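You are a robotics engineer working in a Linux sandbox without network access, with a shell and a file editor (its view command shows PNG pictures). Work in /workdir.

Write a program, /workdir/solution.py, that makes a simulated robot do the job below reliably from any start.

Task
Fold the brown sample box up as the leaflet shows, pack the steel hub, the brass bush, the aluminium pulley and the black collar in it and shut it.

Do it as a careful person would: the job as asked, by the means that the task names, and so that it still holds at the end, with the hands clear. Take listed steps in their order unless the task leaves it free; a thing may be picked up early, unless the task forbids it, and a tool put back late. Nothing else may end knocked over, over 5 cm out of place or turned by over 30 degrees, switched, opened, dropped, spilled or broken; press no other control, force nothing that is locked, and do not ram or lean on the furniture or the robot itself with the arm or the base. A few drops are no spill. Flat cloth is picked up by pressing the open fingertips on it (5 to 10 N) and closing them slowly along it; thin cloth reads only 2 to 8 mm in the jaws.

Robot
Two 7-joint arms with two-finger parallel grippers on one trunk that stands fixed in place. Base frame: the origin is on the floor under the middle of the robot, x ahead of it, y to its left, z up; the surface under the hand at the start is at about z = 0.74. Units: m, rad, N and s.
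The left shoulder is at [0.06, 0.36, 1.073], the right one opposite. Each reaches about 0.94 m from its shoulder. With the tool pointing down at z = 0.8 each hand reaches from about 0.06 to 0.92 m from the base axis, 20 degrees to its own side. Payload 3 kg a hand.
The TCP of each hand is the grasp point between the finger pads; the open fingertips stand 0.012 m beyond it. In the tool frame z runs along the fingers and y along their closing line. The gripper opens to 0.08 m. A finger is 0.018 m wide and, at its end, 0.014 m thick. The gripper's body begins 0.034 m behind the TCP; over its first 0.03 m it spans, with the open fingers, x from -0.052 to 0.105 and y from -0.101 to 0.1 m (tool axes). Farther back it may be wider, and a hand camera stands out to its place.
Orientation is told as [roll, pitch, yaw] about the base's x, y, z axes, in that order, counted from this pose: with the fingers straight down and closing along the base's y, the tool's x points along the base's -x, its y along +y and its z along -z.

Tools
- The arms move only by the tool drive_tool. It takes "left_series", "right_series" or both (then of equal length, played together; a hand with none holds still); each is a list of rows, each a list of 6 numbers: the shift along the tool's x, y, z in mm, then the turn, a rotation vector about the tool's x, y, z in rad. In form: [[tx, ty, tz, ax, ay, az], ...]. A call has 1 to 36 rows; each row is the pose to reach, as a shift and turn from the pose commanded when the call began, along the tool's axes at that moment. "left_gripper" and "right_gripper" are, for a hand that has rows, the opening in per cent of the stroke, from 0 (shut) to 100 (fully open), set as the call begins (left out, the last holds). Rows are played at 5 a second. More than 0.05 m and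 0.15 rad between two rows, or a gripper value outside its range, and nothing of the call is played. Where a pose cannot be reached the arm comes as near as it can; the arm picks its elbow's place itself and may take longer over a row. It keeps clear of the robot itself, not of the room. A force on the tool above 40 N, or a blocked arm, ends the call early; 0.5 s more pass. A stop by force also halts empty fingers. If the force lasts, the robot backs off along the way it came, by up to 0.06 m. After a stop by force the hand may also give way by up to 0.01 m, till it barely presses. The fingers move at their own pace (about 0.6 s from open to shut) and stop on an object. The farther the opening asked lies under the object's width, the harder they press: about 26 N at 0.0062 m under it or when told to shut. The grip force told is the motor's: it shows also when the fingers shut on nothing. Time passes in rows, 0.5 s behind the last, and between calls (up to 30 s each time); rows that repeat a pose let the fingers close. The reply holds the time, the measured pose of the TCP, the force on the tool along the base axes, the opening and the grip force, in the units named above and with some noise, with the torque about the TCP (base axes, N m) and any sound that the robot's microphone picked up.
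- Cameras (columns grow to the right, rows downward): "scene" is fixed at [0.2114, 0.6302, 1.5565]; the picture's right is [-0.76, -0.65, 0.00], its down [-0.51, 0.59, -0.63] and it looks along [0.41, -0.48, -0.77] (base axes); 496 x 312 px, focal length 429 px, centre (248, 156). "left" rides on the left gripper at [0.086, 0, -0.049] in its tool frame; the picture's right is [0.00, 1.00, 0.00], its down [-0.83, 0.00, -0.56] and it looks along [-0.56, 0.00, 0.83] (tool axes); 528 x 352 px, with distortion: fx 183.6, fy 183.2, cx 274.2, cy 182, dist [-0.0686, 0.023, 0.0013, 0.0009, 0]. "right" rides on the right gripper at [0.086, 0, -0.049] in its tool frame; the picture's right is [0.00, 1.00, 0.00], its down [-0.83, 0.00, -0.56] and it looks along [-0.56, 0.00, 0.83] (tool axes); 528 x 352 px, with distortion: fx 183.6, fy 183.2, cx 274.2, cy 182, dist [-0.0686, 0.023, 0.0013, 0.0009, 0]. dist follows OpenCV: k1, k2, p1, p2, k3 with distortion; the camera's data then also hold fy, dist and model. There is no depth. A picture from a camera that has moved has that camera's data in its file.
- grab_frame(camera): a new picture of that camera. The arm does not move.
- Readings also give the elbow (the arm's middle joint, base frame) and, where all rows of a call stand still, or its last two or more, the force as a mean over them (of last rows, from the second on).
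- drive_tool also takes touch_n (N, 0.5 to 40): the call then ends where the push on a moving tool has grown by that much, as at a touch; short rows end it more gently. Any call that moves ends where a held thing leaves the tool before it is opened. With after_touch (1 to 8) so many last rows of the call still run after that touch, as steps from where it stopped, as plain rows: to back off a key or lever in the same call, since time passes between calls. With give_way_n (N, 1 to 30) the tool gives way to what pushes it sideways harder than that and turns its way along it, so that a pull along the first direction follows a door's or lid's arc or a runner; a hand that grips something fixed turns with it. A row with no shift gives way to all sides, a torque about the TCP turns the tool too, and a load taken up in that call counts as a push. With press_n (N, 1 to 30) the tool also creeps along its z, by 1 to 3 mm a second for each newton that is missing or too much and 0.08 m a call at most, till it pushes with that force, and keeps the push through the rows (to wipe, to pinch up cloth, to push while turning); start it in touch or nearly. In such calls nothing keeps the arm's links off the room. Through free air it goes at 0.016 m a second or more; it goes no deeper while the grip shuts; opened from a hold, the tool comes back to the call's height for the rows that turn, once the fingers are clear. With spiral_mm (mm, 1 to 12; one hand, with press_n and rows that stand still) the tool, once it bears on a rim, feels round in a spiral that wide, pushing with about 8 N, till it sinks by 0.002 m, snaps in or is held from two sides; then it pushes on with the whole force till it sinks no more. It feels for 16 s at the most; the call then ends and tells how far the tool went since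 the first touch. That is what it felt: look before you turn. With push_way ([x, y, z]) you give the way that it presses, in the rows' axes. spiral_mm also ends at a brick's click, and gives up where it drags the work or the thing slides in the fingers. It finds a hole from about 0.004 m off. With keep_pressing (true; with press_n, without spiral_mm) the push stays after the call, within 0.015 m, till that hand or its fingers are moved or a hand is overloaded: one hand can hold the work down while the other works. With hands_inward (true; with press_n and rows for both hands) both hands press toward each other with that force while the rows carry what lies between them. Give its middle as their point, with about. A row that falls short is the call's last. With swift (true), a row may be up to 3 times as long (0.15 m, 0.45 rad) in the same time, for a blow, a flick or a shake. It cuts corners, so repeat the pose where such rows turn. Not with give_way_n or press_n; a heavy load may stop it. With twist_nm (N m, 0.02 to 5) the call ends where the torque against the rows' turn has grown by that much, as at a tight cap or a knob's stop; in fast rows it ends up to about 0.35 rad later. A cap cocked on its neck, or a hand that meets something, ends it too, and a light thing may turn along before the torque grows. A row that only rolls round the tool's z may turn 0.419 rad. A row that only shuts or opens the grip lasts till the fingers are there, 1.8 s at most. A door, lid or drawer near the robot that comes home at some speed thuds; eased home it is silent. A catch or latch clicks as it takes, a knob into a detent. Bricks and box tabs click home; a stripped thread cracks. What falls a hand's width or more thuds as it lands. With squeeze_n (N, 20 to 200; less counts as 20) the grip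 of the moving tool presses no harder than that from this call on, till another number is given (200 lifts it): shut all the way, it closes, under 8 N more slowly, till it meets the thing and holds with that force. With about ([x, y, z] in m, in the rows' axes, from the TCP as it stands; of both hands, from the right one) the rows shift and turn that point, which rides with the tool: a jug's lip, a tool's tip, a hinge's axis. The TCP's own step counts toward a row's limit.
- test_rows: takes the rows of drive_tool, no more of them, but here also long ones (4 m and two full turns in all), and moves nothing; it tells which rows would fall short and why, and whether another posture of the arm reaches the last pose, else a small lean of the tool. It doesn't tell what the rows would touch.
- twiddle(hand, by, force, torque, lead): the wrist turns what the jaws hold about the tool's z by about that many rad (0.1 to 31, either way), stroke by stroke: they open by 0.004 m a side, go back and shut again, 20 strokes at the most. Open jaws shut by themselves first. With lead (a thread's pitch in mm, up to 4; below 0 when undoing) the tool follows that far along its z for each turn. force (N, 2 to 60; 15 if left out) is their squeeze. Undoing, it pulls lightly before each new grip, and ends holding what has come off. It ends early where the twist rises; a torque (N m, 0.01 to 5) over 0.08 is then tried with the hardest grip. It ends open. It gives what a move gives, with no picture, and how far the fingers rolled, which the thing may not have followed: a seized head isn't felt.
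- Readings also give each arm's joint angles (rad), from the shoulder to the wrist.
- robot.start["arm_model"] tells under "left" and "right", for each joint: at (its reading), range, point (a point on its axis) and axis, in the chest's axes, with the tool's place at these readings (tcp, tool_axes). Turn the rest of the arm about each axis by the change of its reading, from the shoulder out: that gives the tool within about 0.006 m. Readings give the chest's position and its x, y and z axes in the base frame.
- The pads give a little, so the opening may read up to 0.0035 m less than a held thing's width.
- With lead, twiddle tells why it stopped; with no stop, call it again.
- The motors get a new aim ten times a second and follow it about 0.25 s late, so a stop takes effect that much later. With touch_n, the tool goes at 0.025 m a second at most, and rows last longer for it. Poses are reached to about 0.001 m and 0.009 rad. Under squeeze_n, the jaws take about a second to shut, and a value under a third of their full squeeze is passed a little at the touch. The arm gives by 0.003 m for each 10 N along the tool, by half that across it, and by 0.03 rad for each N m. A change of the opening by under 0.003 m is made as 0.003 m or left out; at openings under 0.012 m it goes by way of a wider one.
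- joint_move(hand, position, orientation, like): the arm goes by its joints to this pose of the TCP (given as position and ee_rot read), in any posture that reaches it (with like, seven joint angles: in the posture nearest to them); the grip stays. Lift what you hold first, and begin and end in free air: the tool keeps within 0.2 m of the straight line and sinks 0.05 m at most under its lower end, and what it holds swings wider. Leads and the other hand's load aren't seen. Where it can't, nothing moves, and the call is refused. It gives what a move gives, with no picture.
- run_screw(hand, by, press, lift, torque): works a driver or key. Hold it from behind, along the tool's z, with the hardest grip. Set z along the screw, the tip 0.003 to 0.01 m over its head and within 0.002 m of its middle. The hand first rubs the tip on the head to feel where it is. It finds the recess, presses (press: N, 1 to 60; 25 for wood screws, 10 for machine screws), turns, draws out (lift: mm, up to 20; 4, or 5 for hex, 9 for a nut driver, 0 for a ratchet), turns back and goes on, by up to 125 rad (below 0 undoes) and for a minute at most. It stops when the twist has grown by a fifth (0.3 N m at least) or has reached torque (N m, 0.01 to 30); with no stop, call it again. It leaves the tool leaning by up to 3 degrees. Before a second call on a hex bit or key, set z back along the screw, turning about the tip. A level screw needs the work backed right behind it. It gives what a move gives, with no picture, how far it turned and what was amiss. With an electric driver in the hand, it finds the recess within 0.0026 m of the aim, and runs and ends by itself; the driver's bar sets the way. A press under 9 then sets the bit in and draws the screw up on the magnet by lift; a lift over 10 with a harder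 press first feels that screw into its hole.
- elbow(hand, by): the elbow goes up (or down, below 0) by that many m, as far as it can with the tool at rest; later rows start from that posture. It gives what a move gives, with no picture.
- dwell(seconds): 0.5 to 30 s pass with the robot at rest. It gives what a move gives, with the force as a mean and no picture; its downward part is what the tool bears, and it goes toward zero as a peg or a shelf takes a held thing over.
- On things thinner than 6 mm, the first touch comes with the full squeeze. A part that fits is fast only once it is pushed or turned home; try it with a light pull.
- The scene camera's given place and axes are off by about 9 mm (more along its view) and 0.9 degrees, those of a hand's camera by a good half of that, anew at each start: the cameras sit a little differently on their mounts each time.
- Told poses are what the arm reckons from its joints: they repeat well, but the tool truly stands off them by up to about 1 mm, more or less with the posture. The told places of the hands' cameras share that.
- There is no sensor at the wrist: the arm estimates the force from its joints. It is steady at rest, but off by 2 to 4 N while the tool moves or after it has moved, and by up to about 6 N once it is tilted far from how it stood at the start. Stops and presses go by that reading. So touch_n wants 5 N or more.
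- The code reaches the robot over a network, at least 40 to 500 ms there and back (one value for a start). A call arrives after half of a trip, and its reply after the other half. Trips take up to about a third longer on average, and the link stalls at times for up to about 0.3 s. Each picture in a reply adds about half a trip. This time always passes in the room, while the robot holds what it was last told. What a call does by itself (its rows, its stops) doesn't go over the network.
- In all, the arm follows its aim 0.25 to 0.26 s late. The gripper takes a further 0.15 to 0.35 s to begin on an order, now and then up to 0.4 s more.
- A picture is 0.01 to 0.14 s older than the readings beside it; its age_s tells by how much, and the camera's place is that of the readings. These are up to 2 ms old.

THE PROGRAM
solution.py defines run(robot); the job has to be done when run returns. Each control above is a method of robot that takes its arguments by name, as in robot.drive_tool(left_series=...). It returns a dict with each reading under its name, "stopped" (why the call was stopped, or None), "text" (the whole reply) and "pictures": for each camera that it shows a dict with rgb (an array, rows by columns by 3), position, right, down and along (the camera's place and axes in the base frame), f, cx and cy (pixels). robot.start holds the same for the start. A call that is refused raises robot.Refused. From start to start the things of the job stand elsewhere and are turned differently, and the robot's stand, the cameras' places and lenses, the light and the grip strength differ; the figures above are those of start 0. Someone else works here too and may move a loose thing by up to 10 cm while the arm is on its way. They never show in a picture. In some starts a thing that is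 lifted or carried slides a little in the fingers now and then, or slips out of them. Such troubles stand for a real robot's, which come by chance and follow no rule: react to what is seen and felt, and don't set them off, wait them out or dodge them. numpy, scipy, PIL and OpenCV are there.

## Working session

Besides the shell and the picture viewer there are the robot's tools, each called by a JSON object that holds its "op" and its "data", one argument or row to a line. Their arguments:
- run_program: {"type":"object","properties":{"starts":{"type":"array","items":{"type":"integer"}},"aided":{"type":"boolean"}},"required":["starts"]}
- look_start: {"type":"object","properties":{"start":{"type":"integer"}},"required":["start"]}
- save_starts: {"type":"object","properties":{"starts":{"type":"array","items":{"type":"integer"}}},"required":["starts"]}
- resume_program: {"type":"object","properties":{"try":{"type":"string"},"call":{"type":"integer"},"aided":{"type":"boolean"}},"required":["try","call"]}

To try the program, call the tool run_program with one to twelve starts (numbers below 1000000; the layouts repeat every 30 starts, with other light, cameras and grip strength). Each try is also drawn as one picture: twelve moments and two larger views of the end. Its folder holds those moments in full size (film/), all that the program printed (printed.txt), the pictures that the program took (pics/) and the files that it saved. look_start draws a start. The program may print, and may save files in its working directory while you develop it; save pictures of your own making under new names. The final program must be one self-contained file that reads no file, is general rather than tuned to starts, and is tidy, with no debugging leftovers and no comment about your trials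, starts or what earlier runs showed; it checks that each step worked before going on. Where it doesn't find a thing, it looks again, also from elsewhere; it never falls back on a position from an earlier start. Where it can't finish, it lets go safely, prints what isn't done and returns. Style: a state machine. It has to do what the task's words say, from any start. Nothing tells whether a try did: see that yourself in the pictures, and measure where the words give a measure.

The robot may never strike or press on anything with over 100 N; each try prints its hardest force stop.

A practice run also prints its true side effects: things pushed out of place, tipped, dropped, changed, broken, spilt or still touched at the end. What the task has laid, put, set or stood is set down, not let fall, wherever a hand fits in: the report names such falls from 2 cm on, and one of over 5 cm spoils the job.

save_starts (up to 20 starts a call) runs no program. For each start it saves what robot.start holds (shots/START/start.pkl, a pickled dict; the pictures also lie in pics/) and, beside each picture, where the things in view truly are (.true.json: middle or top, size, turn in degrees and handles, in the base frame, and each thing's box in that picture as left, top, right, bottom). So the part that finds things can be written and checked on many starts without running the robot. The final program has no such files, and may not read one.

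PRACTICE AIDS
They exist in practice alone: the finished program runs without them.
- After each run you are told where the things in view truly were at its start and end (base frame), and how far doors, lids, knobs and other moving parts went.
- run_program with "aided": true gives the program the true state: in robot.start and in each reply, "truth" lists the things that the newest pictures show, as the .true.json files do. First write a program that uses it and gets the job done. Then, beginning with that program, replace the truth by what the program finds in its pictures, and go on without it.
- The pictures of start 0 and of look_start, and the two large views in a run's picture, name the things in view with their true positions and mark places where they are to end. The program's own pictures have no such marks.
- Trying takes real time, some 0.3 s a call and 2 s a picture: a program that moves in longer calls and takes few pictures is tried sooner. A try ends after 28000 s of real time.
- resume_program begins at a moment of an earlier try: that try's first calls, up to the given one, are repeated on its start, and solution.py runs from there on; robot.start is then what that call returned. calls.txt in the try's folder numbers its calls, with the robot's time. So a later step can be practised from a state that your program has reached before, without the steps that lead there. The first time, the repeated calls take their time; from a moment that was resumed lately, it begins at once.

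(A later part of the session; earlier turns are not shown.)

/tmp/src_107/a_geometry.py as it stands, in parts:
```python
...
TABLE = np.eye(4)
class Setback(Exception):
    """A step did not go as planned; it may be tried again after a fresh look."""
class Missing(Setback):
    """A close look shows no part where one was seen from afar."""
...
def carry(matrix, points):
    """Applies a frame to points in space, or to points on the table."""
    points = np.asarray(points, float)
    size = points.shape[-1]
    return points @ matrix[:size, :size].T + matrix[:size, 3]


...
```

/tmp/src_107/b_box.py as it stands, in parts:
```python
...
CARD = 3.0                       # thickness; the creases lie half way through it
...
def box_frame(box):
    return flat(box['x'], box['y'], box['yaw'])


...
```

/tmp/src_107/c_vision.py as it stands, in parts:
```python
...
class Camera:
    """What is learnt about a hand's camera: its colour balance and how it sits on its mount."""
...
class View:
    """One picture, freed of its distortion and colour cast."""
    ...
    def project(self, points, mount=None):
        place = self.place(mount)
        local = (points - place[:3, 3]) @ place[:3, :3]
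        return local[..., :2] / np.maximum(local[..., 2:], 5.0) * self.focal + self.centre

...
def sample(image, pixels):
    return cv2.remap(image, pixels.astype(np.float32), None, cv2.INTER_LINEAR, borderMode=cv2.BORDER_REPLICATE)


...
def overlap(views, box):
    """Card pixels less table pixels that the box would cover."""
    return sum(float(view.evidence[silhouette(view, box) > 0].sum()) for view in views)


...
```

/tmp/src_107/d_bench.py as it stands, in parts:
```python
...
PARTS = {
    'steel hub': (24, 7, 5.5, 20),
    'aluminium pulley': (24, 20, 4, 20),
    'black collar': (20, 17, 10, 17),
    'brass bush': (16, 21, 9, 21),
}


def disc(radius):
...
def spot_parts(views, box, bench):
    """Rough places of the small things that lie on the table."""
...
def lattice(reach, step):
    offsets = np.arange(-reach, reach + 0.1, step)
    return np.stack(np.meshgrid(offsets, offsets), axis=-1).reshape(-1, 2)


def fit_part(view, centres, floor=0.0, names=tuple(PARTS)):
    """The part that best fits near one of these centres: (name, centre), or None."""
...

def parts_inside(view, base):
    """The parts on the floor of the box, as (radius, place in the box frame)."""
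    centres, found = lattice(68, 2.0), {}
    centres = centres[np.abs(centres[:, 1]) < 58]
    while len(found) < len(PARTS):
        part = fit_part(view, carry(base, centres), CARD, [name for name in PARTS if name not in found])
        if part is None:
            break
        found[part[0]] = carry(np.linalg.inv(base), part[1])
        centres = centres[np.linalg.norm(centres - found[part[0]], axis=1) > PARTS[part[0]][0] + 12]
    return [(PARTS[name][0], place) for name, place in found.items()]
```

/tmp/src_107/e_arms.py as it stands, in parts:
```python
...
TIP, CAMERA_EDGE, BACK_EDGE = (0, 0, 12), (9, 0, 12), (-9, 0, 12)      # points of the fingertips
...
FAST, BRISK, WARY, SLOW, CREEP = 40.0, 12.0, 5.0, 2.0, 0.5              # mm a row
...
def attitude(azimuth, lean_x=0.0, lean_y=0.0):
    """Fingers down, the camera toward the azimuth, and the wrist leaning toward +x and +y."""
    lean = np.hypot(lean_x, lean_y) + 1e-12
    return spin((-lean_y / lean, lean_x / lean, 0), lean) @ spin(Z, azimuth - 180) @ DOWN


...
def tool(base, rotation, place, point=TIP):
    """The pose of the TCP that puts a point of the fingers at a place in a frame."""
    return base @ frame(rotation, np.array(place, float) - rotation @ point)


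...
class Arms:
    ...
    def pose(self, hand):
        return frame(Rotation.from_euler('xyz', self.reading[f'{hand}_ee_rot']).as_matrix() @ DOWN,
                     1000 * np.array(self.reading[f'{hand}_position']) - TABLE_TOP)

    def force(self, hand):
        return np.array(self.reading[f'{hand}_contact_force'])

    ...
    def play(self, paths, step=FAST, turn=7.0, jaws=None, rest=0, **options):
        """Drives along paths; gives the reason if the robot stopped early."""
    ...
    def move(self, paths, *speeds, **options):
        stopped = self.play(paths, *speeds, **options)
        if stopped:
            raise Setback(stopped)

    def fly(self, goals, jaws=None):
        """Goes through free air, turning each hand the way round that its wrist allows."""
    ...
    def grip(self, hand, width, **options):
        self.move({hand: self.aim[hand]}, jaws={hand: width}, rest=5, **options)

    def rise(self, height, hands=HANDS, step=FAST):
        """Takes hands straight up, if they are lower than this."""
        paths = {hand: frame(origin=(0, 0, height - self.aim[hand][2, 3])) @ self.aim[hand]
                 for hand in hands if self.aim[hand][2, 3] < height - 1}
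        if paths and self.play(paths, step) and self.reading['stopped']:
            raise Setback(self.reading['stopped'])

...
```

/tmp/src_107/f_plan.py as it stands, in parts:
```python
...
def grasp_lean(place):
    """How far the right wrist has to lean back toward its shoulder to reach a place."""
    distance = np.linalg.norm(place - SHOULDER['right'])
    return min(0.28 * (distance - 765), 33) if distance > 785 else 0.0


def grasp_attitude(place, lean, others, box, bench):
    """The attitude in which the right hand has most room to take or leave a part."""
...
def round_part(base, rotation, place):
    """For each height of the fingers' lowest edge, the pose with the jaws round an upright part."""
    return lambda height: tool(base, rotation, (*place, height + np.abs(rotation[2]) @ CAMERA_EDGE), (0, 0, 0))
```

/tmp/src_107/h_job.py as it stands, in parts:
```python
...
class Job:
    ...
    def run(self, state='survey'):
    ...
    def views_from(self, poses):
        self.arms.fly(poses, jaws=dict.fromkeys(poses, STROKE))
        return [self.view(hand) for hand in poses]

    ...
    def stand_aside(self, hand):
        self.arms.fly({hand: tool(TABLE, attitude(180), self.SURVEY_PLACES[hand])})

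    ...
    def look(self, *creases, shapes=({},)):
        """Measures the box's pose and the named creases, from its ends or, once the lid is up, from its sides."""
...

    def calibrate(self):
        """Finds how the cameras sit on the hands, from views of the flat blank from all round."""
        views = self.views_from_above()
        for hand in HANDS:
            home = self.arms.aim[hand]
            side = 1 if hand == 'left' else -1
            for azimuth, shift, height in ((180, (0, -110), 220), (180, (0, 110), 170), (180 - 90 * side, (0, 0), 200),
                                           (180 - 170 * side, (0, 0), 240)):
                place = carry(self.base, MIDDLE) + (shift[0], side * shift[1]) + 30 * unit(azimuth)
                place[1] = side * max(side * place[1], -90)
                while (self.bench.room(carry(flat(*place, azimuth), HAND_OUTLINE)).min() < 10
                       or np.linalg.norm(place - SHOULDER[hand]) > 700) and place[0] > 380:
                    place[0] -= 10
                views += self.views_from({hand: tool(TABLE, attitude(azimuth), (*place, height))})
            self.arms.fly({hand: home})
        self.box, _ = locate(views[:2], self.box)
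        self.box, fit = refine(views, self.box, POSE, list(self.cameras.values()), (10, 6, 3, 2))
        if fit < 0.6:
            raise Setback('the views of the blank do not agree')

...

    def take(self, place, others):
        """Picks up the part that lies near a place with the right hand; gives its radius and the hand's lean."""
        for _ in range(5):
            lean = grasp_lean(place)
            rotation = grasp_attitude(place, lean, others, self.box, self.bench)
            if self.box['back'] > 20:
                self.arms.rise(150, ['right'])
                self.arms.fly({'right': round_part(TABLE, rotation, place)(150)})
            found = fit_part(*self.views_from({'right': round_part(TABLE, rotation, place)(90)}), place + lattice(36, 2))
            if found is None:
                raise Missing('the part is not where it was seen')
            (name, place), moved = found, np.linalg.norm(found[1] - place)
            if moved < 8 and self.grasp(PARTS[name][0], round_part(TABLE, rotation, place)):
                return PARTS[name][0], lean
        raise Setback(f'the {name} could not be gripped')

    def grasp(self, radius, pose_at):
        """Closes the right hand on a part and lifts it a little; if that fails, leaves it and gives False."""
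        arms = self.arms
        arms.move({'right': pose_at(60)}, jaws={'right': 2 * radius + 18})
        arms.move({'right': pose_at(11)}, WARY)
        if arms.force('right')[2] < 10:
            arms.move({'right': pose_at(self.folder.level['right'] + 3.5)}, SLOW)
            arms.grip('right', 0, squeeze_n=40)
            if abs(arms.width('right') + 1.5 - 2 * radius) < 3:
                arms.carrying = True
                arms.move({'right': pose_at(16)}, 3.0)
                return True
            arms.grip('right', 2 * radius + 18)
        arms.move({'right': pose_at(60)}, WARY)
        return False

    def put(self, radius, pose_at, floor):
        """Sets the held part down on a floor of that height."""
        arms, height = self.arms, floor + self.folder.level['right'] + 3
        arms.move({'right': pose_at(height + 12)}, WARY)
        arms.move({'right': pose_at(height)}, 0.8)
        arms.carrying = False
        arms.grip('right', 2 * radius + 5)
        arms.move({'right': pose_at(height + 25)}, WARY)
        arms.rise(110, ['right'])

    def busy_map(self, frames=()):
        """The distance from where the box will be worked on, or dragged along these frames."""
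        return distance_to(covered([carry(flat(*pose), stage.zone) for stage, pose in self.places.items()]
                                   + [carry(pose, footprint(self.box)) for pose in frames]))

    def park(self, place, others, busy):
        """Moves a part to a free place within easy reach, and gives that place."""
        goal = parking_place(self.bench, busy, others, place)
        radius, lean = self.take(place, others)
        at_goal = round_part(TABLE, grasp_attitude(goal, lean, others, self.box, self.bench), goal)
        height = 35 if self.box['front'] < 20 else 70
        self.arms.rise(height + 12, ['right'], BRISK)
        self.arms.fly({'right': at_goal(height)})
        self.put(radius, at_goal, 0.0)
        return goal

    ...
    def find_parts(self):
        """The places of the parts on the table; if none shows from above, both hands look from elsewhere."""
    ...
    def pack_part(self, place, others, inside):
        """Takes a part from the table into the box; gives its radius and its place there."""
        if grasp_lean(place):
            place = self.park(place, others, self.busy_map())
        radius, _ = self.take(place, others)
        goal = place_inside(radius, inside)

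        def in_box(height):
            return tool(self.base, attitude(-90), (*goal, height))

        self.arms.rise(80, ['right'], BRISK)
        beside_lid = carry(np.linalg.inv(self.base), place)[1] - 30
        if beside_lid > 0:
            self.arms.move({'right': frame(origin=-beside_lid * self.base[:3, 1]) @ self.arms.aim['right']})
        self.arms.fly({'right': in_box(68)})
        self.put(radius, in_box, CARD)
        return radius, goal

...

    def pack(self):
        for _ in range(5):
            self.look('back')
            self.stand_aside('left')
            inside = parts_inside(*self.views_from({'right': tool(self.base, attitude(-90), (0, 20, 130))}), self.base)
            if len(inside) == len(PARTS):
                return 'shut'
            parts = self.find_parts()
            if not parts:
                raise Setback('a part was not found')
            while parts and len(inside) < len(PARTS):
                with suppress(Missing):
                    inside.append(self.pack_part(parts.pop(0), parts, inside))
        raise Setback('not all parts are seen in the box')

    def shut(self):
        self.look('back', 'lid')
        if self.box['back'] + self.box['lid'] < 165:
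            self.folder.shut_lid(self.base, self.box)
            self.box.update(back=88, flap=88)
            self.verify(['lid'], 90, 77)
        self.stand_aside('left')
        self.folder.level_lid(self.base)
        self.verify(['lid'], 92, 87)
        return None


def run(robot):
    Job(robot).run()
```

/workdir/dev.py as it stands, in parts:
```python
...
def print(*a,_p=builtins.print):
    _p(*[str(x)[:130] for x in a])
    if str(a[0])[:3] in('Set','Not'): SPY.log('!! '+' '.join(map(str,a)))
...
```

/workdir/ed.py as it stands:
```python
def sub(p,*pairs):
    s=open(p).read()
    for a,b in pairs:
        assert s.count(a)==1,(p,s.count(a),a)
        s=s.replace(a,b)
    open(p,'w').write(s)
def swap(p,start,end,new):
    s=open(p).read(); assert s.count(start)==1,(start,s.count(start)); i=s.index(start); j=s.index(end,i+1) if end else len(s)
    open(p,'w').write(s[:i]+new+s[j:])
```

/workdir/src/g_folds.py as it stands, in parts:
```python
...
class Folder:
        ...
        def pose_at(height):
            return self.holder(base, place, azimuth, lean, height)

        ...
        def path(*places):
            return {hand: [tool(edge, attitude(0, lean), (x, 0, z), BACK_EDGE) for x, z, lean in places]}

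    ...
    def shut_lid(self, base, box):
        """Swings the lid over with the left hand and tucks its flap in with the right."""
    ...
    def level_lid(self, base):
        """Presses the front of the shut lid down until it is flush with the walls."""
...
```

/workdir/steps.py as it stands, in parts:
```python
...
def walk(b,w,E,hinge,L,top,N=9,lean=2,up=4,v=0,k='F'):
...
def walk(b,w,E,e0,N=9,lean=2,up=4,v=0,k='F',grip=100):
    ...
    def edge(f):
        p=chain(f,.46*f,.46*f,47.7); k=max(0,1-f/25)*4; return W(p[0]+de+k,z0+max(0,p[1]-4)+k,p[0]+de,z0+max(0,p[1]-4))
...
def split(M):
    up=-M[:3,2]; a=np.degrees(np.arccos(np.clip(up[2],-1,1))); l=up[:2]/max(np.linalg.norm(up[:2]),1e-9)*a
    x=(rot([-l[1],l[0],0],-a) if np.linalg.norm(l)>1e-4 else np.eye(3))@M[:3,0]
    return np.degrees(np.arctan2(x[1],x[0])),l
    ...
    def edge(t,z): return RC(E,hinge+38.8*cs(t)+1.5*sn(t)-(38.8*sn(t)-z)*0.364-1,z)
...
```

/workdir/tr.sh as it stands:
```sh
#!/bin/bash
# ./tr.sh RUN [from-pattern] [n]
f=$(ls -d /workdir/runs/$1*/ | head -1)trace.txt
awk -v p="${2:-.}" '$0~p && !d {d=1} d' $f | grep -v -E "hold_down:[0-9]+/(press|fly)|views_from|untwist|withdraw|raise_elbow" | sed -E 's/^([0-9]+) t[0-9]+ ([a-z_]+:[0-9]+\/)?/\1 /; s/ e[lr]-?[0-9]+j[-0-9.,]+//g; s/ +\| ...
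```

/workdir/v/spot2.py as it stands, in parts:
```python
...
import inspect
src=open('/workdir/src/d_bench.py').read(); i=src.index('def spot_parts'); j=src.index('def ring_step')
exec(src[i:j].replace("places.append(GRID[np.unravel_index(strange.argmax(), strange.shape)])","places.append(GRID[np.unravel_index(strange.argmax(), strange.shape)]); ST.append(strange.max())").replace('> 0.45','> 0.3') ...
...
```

```bash
cd /workdir; python3 - <<'E'
from ed import *
s=open('src/d_bench.py').read()
i=s.index('def parts_inside(')
s=s[:i]+'''def toppled_inside(view, base, others):
    """The place in the box frame of something that differs from the card and is none of the others, or None."""
    places = lattice(84, 2.0)
    places = places[np.abs(places[:, 1]) < 68]
    points = carry(base, np.column_stack([places, np.full(len(places), CARD + 15)]))
    tint = sample(view.tint, view.project(points[None]))[0]
    odd = np.abs(tint - np.median(tint)) > 0.17
    for radius, place in others:
        odd &= np.linalg.norm(places - place, axis=1) > radius + 9
    places = places[odd]
    patches = [places[np.linalg.norm(places - place, axis=1) < 22] for place in places]
    patch = max(patches, key=len, default=())
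    return patch.mean(axis=0) if len(patch) > 110 else None


def parts_inside(view, base):
    """The parts on the floor of the box, as (radius, place in the box frame)."""
    centres, names, found = lattice(68, 2.0), list(PARTS), []
    centres = centres[np.abs(centres[:, 1]) < 58]
    while names and (part := fit_part(view, carry(base, centres), CARD, names)):
        radius, place = PARTS[part[0]][0], carry(np.linalg.inv(base), part[1])
        names.remove(part[0])
        found.append((radius, place))
        centres = centres[np.linalg.norm(centres - place, axis=1) > radius + 12]
    while len(found) < len(PARTS) and (place := toppled_inside(view, base, found)) is not None:
        found.append((TOPPLED_RADIUS, place))
    return found


'''
open('src/d_bench.py','w').write(s)
sub('src/d_bench.py',("""    'brass bush': (16, 21, 9, 21),
}
""","""    'brass bush': (16, 21, 9, 21),
}
TOPPLED_RADIUS = 20                              # of a part that has come to lie on its side
"""))
swap('src/h_job.py','    def take(','    def busy_map(','''    def take(self, place, others):
        """Picks up the part that lies near a place with the right hand; gives its radius and the hand's lean."""
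        for _ in range(5):
            lean = grasp_lean(place)
            rotation = grasp_attitude(place, lean, others, self.box, self.bench)
            if self.box['back'] > 20:
                self.arms.rise(150, ['right'])
                self.arms.fly({'right': round_part(TABLE, rotation, place)(150)})
            view, = self.views_from({'right': round_part(TABLE, rotation, place)(90)})
            radius, widths, found = self.size_up(view, place)
            moved, place = np.linalg.norm(found - place), found
            if moved < 8 and self.grasp(widths, round_part(TABLE, rotation, place)):
                return radius, lean
        raise Setback('a part could not be gripped')

    def size_up(self, view, place):
        """The part near a place: its radius, the least and greatest opening that a sound grip reads, its centre."""
        upright = fit_part(view, place + lattice(36, 2))
        if upright:
            radius = PARTS[upright[0]][0]
            return radius, (2 * radius - 4.5, 2 * radius + 1.5), upright[1]
        for spot in spot_parts([view], self.box, self.bench):
            if np.linalg.norm(spot - place) < 30:
                return TOPPLED_RADIUS, (14, 50), spot
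        raise Missing('the part is not where it was seen')

    def grasp(self, widths, pose_at):
        """Closes the right hand on a part and lifts it a little; if that fails, leaves it and gives False."""
        arms, (least, most) = self.arms, widths
        arms.move({'right': pose_at(60)}, jaws={'right': most + 16.5})
        arms.move({'right': pose_at(11)}, WARY)
        if arms.force('right')[2] < 10:
            arms.move({'right': pose_at(self.folder.level['right'] + 3.5)}, SLOW)
            arms.grip('right', 0, squeeze_n=40)
            if least < arms.width('right') < most:
                arms.carrying = True
                arms.move({'right': pose_at(16)}, 3.0)
                return True
            arms.grip('right', most + 16.5)
        arms.move({'right': pose_at(60)}, WARY)
        return False

    def put(self, pose_at, floor):
        """Sets the held part down on a floor of that height; one that has slid in the jaws lands early."""
        arms, height = self.arms, floor + self.folder.level['right'] + 3
        arms.move({'right': pose_at(height + 15)}, WARY)
        width = arms.width('right')
        arms.play({'right': pose_at(height)}, 0.8, touch_n=8)
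        arms.carrying = False
        arms.grip('right', width + 6.5)
        arms.move({'right': pose_at(height + 30)}, WARY)
        arms.rise(110, ['right'])

    def draw_inward(self, place):
        """Draws a part that has fallen against a wall toward the box's middle, with the fingertips on its top."""
        arms, start = self.arms, np.clip(place, (-58, -55), (58, 40))
        end = start + np.clip(place, (-42, -28), (42, 70)) - place

        def at(point, height):
            return tool(self.base, attitude(-90), (*point, height))

        arms.fly({'right': at(start, 70)}, jaws={'right': 0})
        arms.move({'right': at(start, 48)}, WARY)
        if arms.play({'right': at(start, 14)}, 1.0, touch_n=7):
            top = carry(arms.pose('right'), TIP)[2]
            arms.move({'right': [at(start, top - 2), at(end, top - 2)]}, 1.5)
        arms.rise(110, ['right'], BRISK)

''')
sub('src/h_job.py',
("        radius, lean = self.take(place, others)\n","        _, lean = self.take(place, others)\n"),
("self.put(radius, at_goal, 0.0)","self.put(at_goal, 0.0)"),
("self.put(radius, in_box, CARD)","self.put(in_box, CARD)"))
swap('src/h_job.py','    def pack(self):','def run(robot):','''    def pack(self):
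        for _ in range(8):
            self.look('back')
            self.stand_aside('left')
            view, = self.views_from({'right': tool(self.base, attitude(-90), (0, 20, 130))})
            inside = parts_inside(view, self.base)
            at_wall = [place for radius, place in inside if abs(place[0]) + radius > 76 or place[1] - radius < -64]
            if at_wall:
                self.draw_inward(at_wall[0])
                continue
            if len(inside) == len(PARTS):
                return 'shut'
            parts = self.find_parts()
            if not parts:
                raise Setback('a part was not found')
            while parts and len(inside) < len(PARTS):
                with suppress(Missing):
                    inside.append(self.pack_part(parts.pop(0), parts, inside))
        raise Setback('not all parts are seen in their places')

    def shut(self):
        if self.lid_swing() < 165:
            self.folder.shut_lid(self.base, self.box)
            if self.lid_swing({'back': 88, 'lid': 90, 'flap': 88}, {'back': 52, 'lid': 55, 'flap': 62}) < 165:
                raise Setback('the lid sprang open')
        self.stand_aside('left')
        self.folder.level_lid(self.base)
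        if self.lid_swing() < 176:
            raise Setback('the lid stands proud')
        return None


''')
sub('src/h_job.py',('''    def calibrate(self):
''','''    def lid_swing(self, *shapes):
        """Looks by how many degrees the lid has swung over; it is shut at 180."""
        self.look('back', 'lid', shapes=shapes or ({},))
        if self.box['lid'] > 60:
            # Only the camera that faces away from the robot is sure to have the table behind the lid's edge.
            view = self.view('left')
            self.box['lid'] = max(range(40, 93),
                                  key=lambda angle: overlap([view], {**self.box, 'lid': angle}) + 3 * angle)
        return self.box['back'] + self.box['lid']

    def calibrate(self):
'''))
E
python3 --version; ./mk.sh final; cat > v/inbox3.py <<'E'
import sys,pickle,glob; sys.path.insert(0,'/workdir')
import eye; from eye import *
n=0; big=[]
for f in sorted(glob.glob('/workdir/runs/10[0137]_*/rec.pkl')):
    seen=set()
    for r in pickle.load(open(f,'rb')):
        if r['kind']!='part' or not r['floor'] or r['n'] in seen: continue
        seen.add(r['n']); c=Camera(); c.balance,c.mount=r['cams']['right']; v=View(c,r['pics'][0][1]); base=box_frame(r['true']); n+=1
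        P={k:carry(np.linalg.inv(base),q[:2]) for k,q in r['parts'].items()}; P={k:q for k,q in P.items() if (np.abs(q)<80).all()}
        I=parts_inside(v,base); wall=[p for rr,p in I if abs(p[0])+rr>76 or p[1]-rr<-64]
        if len(I)!=len(P) or wall: print(f.split('/')[-2],r['n'],len(P),[(a,np.round(b)) for a,b in I][-2:],'wall',len(wall))
        for k in P:   # each part in turn as if it had not been recognised
            t=toppled_inside(v,base,[(PARTS[m][0],q) for m,q in P.items() if m!=k]); big.append((k[:3],None if t is None else round(float(np.linalg.norm(t-P[k])))))
print(n)
for k in ('ste','alu','bla','bra'): e=[x for a,x in big if a==k]; print(k,len(e),'missed',e.count(None),'worst',max(x for x in e if x is not None))
E
python3 v/inbox3.py
```

```text
Python 3.13.15
107_start16 608 3 [(24, array([ 37., -29.])), (20, array([73., 30.]))] wall 1
107_start16 637 4 [(24, array([ 37., -30.])), (20, array([73., 30.]))] wall 1
107_start16 658 4 [(24, array([ 37., -30.])), (20, array([73., 30.]))] wall 1
107_start16 680 4 [(24, array([ 37., -29.])), (20, array([73., 30.]))] wall 1
76
ste 41 missed 0 worst 7
alu 46 missed 0 worst 6
bla 35 missed 9 worst 7
bra 40 missed 0 worst 11
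```

```bash
cd /workdir; sed -i 's/np.median(tint)) > 0.17/np.median(tint)) > 0.13/' src/d_bench.py; ./mk.sh final; python3 v/inbox3.py | tail -6; ./mk.sh dev 'TRIES=3;RESUME=("107_start16",601)'
```

```text
107_start16 680 4 [(24, array([ 37., -29.])), (20, array([73., 30.]))] wall 1
76
ste 41 missed 0 worst 6
alu 46 missed 0 worst 6
bla 35 missed 0 worst 9
bra 40 missed 0 worst 12
```

{"op": "resume_program", "data": {
  "try": "107_start16",
  "call": 601,
  "aided": true
}}

```text
start 16: the program ran to its end; ended at 1648 s after 108 calls; force stops 0; side effects: brass bush was let fall 4 cm into its place; picture: runs/108_start16/film.png
truly, at the start (base frame, m): brown sample box middle [0.568, 0.276, 0.741], turned -8.0 degrees; steel hub middle [0.838, -0.129, 0.75], turned 171.0 degrees; brown sample box inside top [0.568, 0.278, 0.743], turned -8.0 degrees; brass bush middle [0.666, -0.1, 0.75], turned 51.0 degrees; aluminium pulley middle [0.679, -0.171, 0.75], turned 167.0 degrees; black collar middle [0.807, 0.081, 0.748], turned -126.0 degrees; brown sample box back wall middle [0.581, 0.376, 0.741], turned to -0.0 degrees (shut 90.0, open 0.0); brown sample box right side middle [0.678, 0.262, 0.741], turned to 0.0 degrees (shut 90.0, open 0.0); brown sample box right back ear middle [0.691, 0.361, 0.741], turned to 0.0 degrees (shut 90.0, open 0.0); brown sample box left side middle [0.458, 0.291, 0.741], turned to 0.0 degrees (shut 90.0, open 0.0); brown sample box front wall middle [0.555, 0.176, 0.741], turned to -0.0 degrees (shut 90.0, open 0.0); brown sample box left back ear middle [0.472, 0.39, 0.741], turned to 0.0 degrees (shut 90.0, open 0.0); brown sample box wall top middle [0.551, 0.149, 0.741], turned to -0.0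 degrees (shut 90.0, open 0.0); brown sample box right front ear middle [0.664, 0.16, 0.741], turned to -0.0 degrees (shut 90.0, open 0.0); brown sample box lid middle [0.594, 0.471, 0.741], turned to 0.0 degrees (shut 90.0, open 0.0); brown sample box left front ear middle [0.445, 0.189, 0.741], turned to -0.0 degrees (shut 90.0, open 0.0)
truly, at the end (base frame, m): brown sample box right lid wing middle [0.609, -0.174, 0.771], turned to 94.4 degrees (shut 90.0, open 0.0); brown sample box left lid wing middle [0.467, -0.095, 0.771], turned to 91.7 degrees (shut 90.0, open 0.0); brown sample box right side middle [0.613, -0.18, 0.766], turned to 89.2 degrees (shut 90.0, open 0.0); brown sample box left side middle [0.461, -0.095, 0.766], turned to 89.2 degrees (shut 90.0, open 0.0); brown sample box lid middle [0.54, -0.132, 0.789], turned to 91.8 degrees (shut 90.0, open 0.0); brown sample box back wall middle [0.574, -0.07, 0.766], turned to 88.5 degrees (shut 90.0, open 0.0); brown sample box wall top middle [0.501, -0.202, 0.79], turned to 78.6 degrees (shut 90.0, open 0.0); brown sample box inner wall middle [0.503, -0.199, 0.767], turned to 100.4 degrees (shut 90.0, open 0.0); brown sample box front wall middle [0.5, -0.205, 0.766], turned to 89.5 degrees (shut 90.0, open 0.0)
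truly, parts that move: brown sample box back wall turns from 90 (shut) to 0 (open) degrees: -0 at the start, -1 to 90.5 on the way, 88.5 at the end; brown sample box right side turns from 90 (shut) to 0 (open) degrees: 0 at the start, 0 to 142.3 on the way, 89.2 at the end; brown sample box right back ear turns from 90 (shut) to 0 (open) degrees: 0 at the start, -13.1 to 141.8 on the way, 89.5 at the end; brown sample box left side turns from 90 (shut) to 0 (open) degrees: 0 at the start, 0 to 144.1 on the way, 89.2 at the end; brown sample box front wall turns from 90 (shut) to 0 (open) degrees: -0 at the start, -0 to 91.3 on the way, 89.5 at the end; brown sample box left back ear turns from 90 (shut) to 0 (open) degrees: 0 at the start, -17.9 to 140.5 on the way, 89.5 at the end; brown sample box wall top turns from 90 (shut) to 0 (open) degrees: -0 at the start, -0.2 to 79.6 on the way, 78.6 at the end; brown sample box right front ear turns from 90 (shut) to 0 (open) degrees: -0 at the start, -12.8 to 141.5 on the way, 89.6 at the end
[601] == pack Ls89 Rs89 Lf90 Rf90 Lb85 Rb85 F90 Top79 In100 B42 Lw92 Rw94 Fl58
[650] == shut Ls89 Rs89 Lf90 Rf90 Lb85 Rb85 F90 Top79 In100 B42 Lw92 Rw94 Fl58
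The box is folded, packed and shut.
[709] end Ls89 Rs89 Lf90 Rf90 Lb90 Rb90 F90 Top79 In100 B88 Lid92 Lw92 Rw94 Fl88 clicks0 [ 37.  -29.8  13. ] [51.2 29.4 13. ] [-36
```

```bash
cd /workdir; ./tr.sh 108_start16 "== pack" 50 150 | grep -v "part in box"; tail -5 runs/108_start16/trace.txt | cut -c1-200
```

```text
# [601] == pack Ls89 Rs89 Lf90 Rf90 Lb85 Rb85 F90 Top79 In100 B42 Lw92 Rw94 Fl58
# [605] look err(-0.9,0.2,-0.2) fit0.64 B44-2
606 fly:695 L(-305.7,281.8,450.5)F(0,0,-2)w80 | B42 
609 fly:695 R(57.1,29.6,70.1)F(0,1,2)w37
610 draw_inward:1527 R(56.6,29.6,48.1)F(-0,2,0)w0
611 draw_inward:1528 R(56.4,30.3,34.2)F(-1,0,1)w0 |   STOP stopped in row 18 (right hand): the force on the tool changed by as much as was asked; the 
   brass bush -> [ 598. -136.   13.]
612 draw_inward:1530 R(26.8,29.3,31.9)F(0,0,1)w0
613 rise:740 R(27.0,28.6,98.0)F(0,-0,0)w0
614 rise:740 R(25.9,28.2,177.5)F(-0,0,-1)w0
# [618] look err(-0.9,-0.4,-0.0) fit0.62 B44-2
619 fly:695 L(-305.4,282.6,450.7)F(1,-0,-2)w80 | B42 
# [627] look err(-0.2,0.3,-0.3) fit0.97 
# [627] spots 4
628 fly:695 R(242.2,-8.6,148.8)F(-1,-1,-0)w80
# [630] part black collar [-0.8 -0.8]
631 grasp:1494 R(245.5,-7.9,58.9)F(-1,1,0)w58
632 grasp:1495 R(245.1,-7.7,10.0)F(-1,-1,1)w58
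633 grasp:1497 R(245.1,-8.4,3.1)F(-1,1,1)w58
634 grip:734 R(245.0,-8.3,3.0)F(-1,1,1)w39
   black collar -> [ 751. -259.   21.]
635 grasp:1501 R(245.0,-7.6,15.1)F(-0,-1,-2)w39
   black collar -> [ 752. -259.   73.]
636 rise:740 R(245.3,-7.5,67.0)F(0,-1,-2)w39
   black collar -> [522. -92.  74.]
637 fly:695 R(-37.4,26.4,68.2)F(-1,1,-2)w39
   black collar -> [521. -92.  27.]
638 put:1510 R(-37.1,26.1,21.6)F(-1,-1,-1)w39
   black collar -> [522. -91.  12.]
639 put:1512 R(-37.3,26.7,6.6)F(-1,-1,-2)w39
640 grip:734 R(-36.5,26.9,6.5)F(-2,0,0)w45
641 put:1515 R(-36.5,25.8,35.8)F(0,0,-1)w45
642 rise:740 R(-36.1,25.7,97.9)F(0,-0,-1)w45
643 rise:740 R(-36.3,26.6,178.2)F(-1,1,0)w45
# [647] look err(-1.0,0.2,-0.0) fit0.62 B44-2
648 fly:695 L(-305.7,281.0,450.6)F(-1,-1,-1)w80 | B42 
# [650] == shut Ls89 Rs89 Lf90 Rf90 Lb85 Rb85 F90 Top79 In100 B42 Lw92 Rw94 Fl58
651 rise:740 R(-1.0,19.1,177.5)F(-0,0,-1)w80
# [655] look err(-0.6,-0.0,-0.0) fit0.65 B44-4 Lid-0+3
704 t1641 look:1418/rise:740 R(-1.2,-40.8,177.9)F(-1,1,-0)w80 |  
705 t1645 views_from:1380/fly:695 R(138.4,39.0,189.3)F(-1,0,1)w80 | B88 
707 t1648 views_from:1380/fly:695 L(-140.6,39.4,190.7)F(0,1,-1)w80 |  
# [708] look err(-1.4,0.9,-0.2) fit0.81 B88+1 Lid92-2
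# [709] end Ls89 Rs89 Lf90 Rf90 Lb90 Rb90 F90 Top79 In100 B88 Lid92 Lw92 Rw94 Fl88 clicks0 [ 37.  -29.8  13. ] [51.2 29.4 13. ] [-36.4 -29.2  13. ] [-37.5  30.7  11. ]
```

```bash
cd /workdir
rm -rf /tmp/src_108; cp -r src /tmp/src_108; cat src/a_geometry.py src/b_box.py; ./mk.sh final; awk 'length>120{print FILENAME": "FNR": "length}' src/*.py; python3 - <<'E'
import ast,re
s=open('/workdir/solution.py').read(); t=ast.parse(s); names=set()
for n in ast.walk(t):
    if isinstance(n,(ast.FunctionDef,ast.ClassDef)): names.add(n.name)
for n in t.body:
    if isinstance(n,ast.Assign):
        for x in ast.walk(n.targets[0]):
            if isinstance(x,ast.Name): names.add(x.id)
    if isinstance(n,(ast.Import,ast.ImportFrom)): names|={(a.asname or a.name) for a in n.names}
print('used once:',[k for k in names if len(re.findall(r'\b'+k+r'\b',s))<2])
E
```

```text
"""Folds the sample box, packs the four turned parts in it and shuts it.

Lengths are in mm, angles in degrees and forces in N. The table frame is the base frame
raised to the table top. The box frame lies under the middle of the box's base, with x
toward its right side and y toward its lid. The job itself is the state machine `Job`.
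"""
import re
from contextlib import suppress

import cv2
import numpy as np
from scipy.optimize import least_squares
from scipy.spatial.transform import Rotation

HANDS = ('left', 'right')
OTHER = {'left': 'right', 'right': 'left'}
SHOULDER = {'left': np.array([60.0, 360.0]), 'right': np.array([60.0, -360.0])}
TABLE_TOP = np.array([0.0, 0.0, 740.0])
X, Y, Z = np.eye(3)
TABLE = np.eye(4)


class Setback(Exception):
    """A step did not go as planned; it may be tried again after a fresh look."""


class Missing(Setback):
    """A close look shows no part where one was seen from afar."""


# ---------------------------------------------------------------- geometry

def sin(angle):
    return np.sin(np.radians(angle))


def cos(angle):
    return np.cos(np.radians(angle))


def unit(angle):
    return np.array([cos(angle), sin(angle)])


def bearing(vector):
    return np.degrees(np.arctan2(vector[1], vector[0]))


def spin(axis, angle):
    """Rotation matrix about a unit axis."""
    cross = np.array([[0, -axis[2], axis[1]], [axis[2], 0, -axis[0]], [-axis[1], axis[0], 0]])
    return np.eye(3) + sin(angle) * cross + (1 - cos(angle)) * cross @ cross


def frame(rotation=np.eye(3), origin=(0, 0, 0)):
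    matrix = np.eye(4)
    matrix[:3, :3], matrix[:3, 3] = rotation, origin
    return matrix


def flat(x, y, yaw=0.0):
    """A frame that lies on the table."""
    return frame(spin(Z, yaw), (x, y, 0))


def pivot(point, axis, angle):
    """The motion that turns space about an axis through a point."""
    rotation = spin(axis, angle)
    return frame(rotation, point - rotation @ point)


def carry(matrix, points):
    """Applies a frame to points in space, or to points on the table."""
    points = np.asarray(points, float)
    size = points.shape[-1]
    return points @ matrix[:size, :size].T + matrix[:size, 3]


def apart(first, second):
    """Distance and angle between two poses."""
    turn = Rotation.from_matrix(first[:3, :3].T @ second[:3, :3]).magnitude()
    return np.linalg.norm(first[:3, 3] - second[:3, 3]), np.degrees(turn)


def between(first, second, share):
    turn = Rotation.from_matrix(first[:3, :3].T @ second[:3, :3]).as_rotvec()
    return frame(first[:3, :3] @ Rotation.from_rotvec(share * turn).as_matrix(),
                 first[:3, 3] + share * (second[:3, 3] - first[:3, 3]))


# ---------------------------------------------------------------- the box

CARD = 3.0                       # thickness; the creases lie half way through it
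HALF_X, HALF_Y = 86.5, 76.6      # the creases round the base
WALL, WALL_TOP, INNER = 48.1, 6.7, 47.7
SIDE, WING, FLAP, LID = 48.5, 38.8, 38.8, 143.0
EAR_Y, WING_X = 73.2, 82.2
LID_Y = HALF_Y + WALL
FLAP_Y = LID_Y + LID
INNER_Y = LID_Y + WALL_TOP


def mirrored(half):
    """A whole outline from its right half."""
    return half + [(-x, y) for x, y in reversed(half)]


def panel_table():
    """name: (parent, a point of the crease, bearing from it across the panel, outline when flat)"""
    panels = {
        'base': (None, (0, 0), 0, mirrored([(HALF_X, -HALF_Y), (HALF_X, HALF_Y)])),
        'front': ('base', (0, -HALF_Y), -90, mirrored([(86.5, -LID_Y), (86.5, -HALF_Y)])),
        'top': ('front', (0, -LID_Y), -90, mirrored([(83.7, -INNER_Y), (84, -LID_Y)])),
        'inner': ('top', (0, -INNER_Y), -90, mirrored([(81.3, -177.7), (83.7, -INNER_Y)])),
        'back': ('base', (0, HALF_Y), 90, mirrored([(86.5, HALF_Y), (86.5, LID_Y)])),
        'lid': ('back', (0, LID_Y), 90, mirrored([(WING_X, LID_Y), (WING_X, FLAP_Y)])),
        'flap': ('lid', (0, FLAP_Y), 90, mirrored([(77.5, FLAP_Y), (65.5, 306.8)])),
    }
    paired = {
        'side': ('base', (HALF_X, 0), 0, [(HALF_X, -EAR_Y), (134.7, -EAR_Y), (134.7, EAR_Y), (HALF_X, EAR_Y)]),
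        'front ear': ('side', (0, -EAR_Y), -90, [(90, -133), (122.5, -133), (132.7, -113.5), (132.7, -EAR_Y), (90, -EAR_Y)]),
        'back ear': ('side', (0, EAR_Y), 90, [(90, EAR_Y), (132.7, EAR_Y), (132.7, 109), (122.5, 129.2), (90, 129.2)]),
        'wing': ('lid', (WING_X, 0), 0, [(WING_X, 130.5), (93, 134), (104, 144), (114, 158), (121.7, 173),
                                         (121.7, 244.5), (WING_X, 261)]),
    }
    for hand, sign in zip(HANDS, (-1, 1)):
        for name, (parent, (x, y), across, outline) in paired.items():
            panels[f'{hand} {name}'] = (f'{hand} {parent}' if parent in paired else parent, (sign * x, y),
                                        across if sign > 0 else 180 - across,
                                        [(sign * u, v) for u, v in outline[::sign]])
    return panels


PANELS = panel_table()
POSE = ('x', 'y', 'yaw')
CREASES = tuple(PANELS)[1:]


def new_box(x, y, yaw):
    """A box is a dict of its pose and of the angle of each crease, 0 when flat."""
    return dict(zip(POSE, (x, y, yaw)), **dict.fromkeys(CREASES, 0.0))


def box_frame(box):
    return flat(box['x'], box['y'], box['yaw'])


def panel_frames(box):
    """For each panel the frame that takes its flat outline to where it is now."""
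    frames = {'base': box_frame(box)}
    for name in CREASES:
        parent, crease, across, _ = PANELS[name]
        frames[name] = frames[parent] @ pivot(np.array([*crease, CARD / 2]),
                                              (sin(across), -cos(across), 0), box[name])
    return np.array(list(frames.values()))


def edge_samples(spacing=7.0):
    """Points along the upper and lower rims of all panels: (panel number, point, direction)."""
    samples = []
    for number, (*_, outline) in enumerate(PANELS.values()):
        for start, end in zip(np.array(outline), np.roll(outline, -1, axis=0)):
            length = np.linalg.norm(end - start)
            count = max(1, int(length / spacing))
            samples += [(number, (*(start + (k + 0.5) / count * (end - start)), z), (*(end - start) / length, 0))
                        for k in range(count) for z in (0, CARD)]
    return map(np.array, zip(*samples))


def half_spaces(outline):
    """A panel as rows (normal, offset): inside it, normal . point + offset <= 0."""
    corners = np.array(outline)
    normals = (np.roll(corners, -1, axis=0) - corners)[:, ::-1] * (1, -1)
    rows = [(*normal, 0, -normal @ corner) for normal, corner in zip(normals, corners)]
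    return np.array(rows + [(0, 0, -1, 0), (0, 0, 1, -CARD)])


EDGE_PANEL, EDGE_POINT, EDGE_WAY = edge_samples()
SOLIDS = [half_spaces(outline) for *_, outline in PANELS.values()]
CORNERS = [np.array([(x, y, z) for x, y in outline for z in (0, CARD)]) for *_, outline in PANELS.values()]


def edge_points(frames, chosen=slice(None)):
    own = frames[EDGE_PANEL[chosen]]
    return np.einsum('nij,nj->ni', own[:, :3, :3], EDGE_POINT[chosen]) + own[:, :3, 3]


def first_hit(frames, eye, points):
    """How far behind each point the ray from the eye through it first meets card (inf: never)."""
    reach = np.linalg.norm(points - eye, axis=1)
    ways = (points - eye) / reach[:, None]
    nearest = np.full(len(points), np.inf)
    for matrix, solid in zip(frames, SOLIDS):
        planes = solid @ np.linalg.inv(matrix)
        rate = ways @ planes[:, :3].T + 1e-12
        crossing = -(planes[:, :3] @ eye + planes[:, 3]) / rate
        enter = np.where(rate < 0, crossing, 0).max(axis=1)
        leave = np.where(rate > 0, crossing, np.inf).min(axis=1)
        nearest = np.where(enter < leave, np.minimum(nearest, enter), nearest)
    return nearest - reach


src/b_box.py: 31: 125
src/h_job.py: 56: 121
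used once: ['Y', 'grip_force']
```

```bash
cd /workdir && cat mk.sh && wc -l src/*.py && grep -n "\bY\b" src/*.py | head; grep -n "grip_force" src/*.py; awk 'length>120{print FILENAME": "FNR": "length}' src/*.py; sed -n 28,33p src/b_box.py; sed -n 52,58p src/h_job.py
```

```text
#!/bin/bash
# ./mk.sh final | ./mk.sh dev 'OPT=..;OPT=..' [patch.py]
cd /workdir; cat src/[a-z]_*.py > solution.py
if [ "$1" = dev ]; then cat dev.py >> solution.py; echo "TRUE_ANGLES=False;STOP=None;RESUME=None;TRIES=0;$2" >> solution.py; [ -n "$3" ] && cat $3 >> solution.py; fi
python3 -c "exec(open('solution.py').read())"
   90 src/a_geometry.py
  112 src/b_box.py
  188 src/c_vision.py
  161 src/d_bench.py
  215 src/e_arms.py
  174 src/f_plan.py
  367 src/g_folds.py
  458 src/h_job.py
 1765 total
src/a_geometry.py:19:X, Y, Z = np.eye(3)
src/e_arms.py:62:    def grip_force(self, hand):
src/b_box.py: 31: 125
src/h_job.py: 56: 121
    }
    paired = {
        'side': ('base', (HALF_X, 0), 0, [(HALF_X, -EAR_Y), (134.7, -EAR_Y), (134.7, EAR_Y), (HALF_X, EAR_Y)]),
        'front ear': ('side', (0, -EAR_Y), -90, [(90, -133), (122.5, -133), (132.7, -113.5), (132.7, -EAR_Y), (90, -EAR_Y)]),
        'back ear': ('side', (0, EAR_Y), 90, [(90, EAR_Y), (132.7, EAR_Y), (132.7, 109), (122.5, 129.2), (90, 129.2)]),
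        'wing': ('lid', (WING_X, 0), 0, [(WING_X, 130.5), (93, 134), (104, 144), (114, 158), (121.7, 173),
            arms.carrying = False
            for hand in sorted(HANDS, key=lambda hand: arms.force(hand)[2]):
                if arms.aim[hand][2, 3] < 200:
                    if arms.width(hand) > 2:
                        arms.play({hand: arms.aim[hand]}, jaws={hand: np.clip(arms.width(hand) + 8, 48, STROKE)}, rest=3)
                    arms.play({hand: arms.aim[hand] @ frame(origin=(0, 0, -70))}, 8.0)
            arms.play({hand: frame(origin=(0, side * 70, 60)) @ arms.aim[hand]
```

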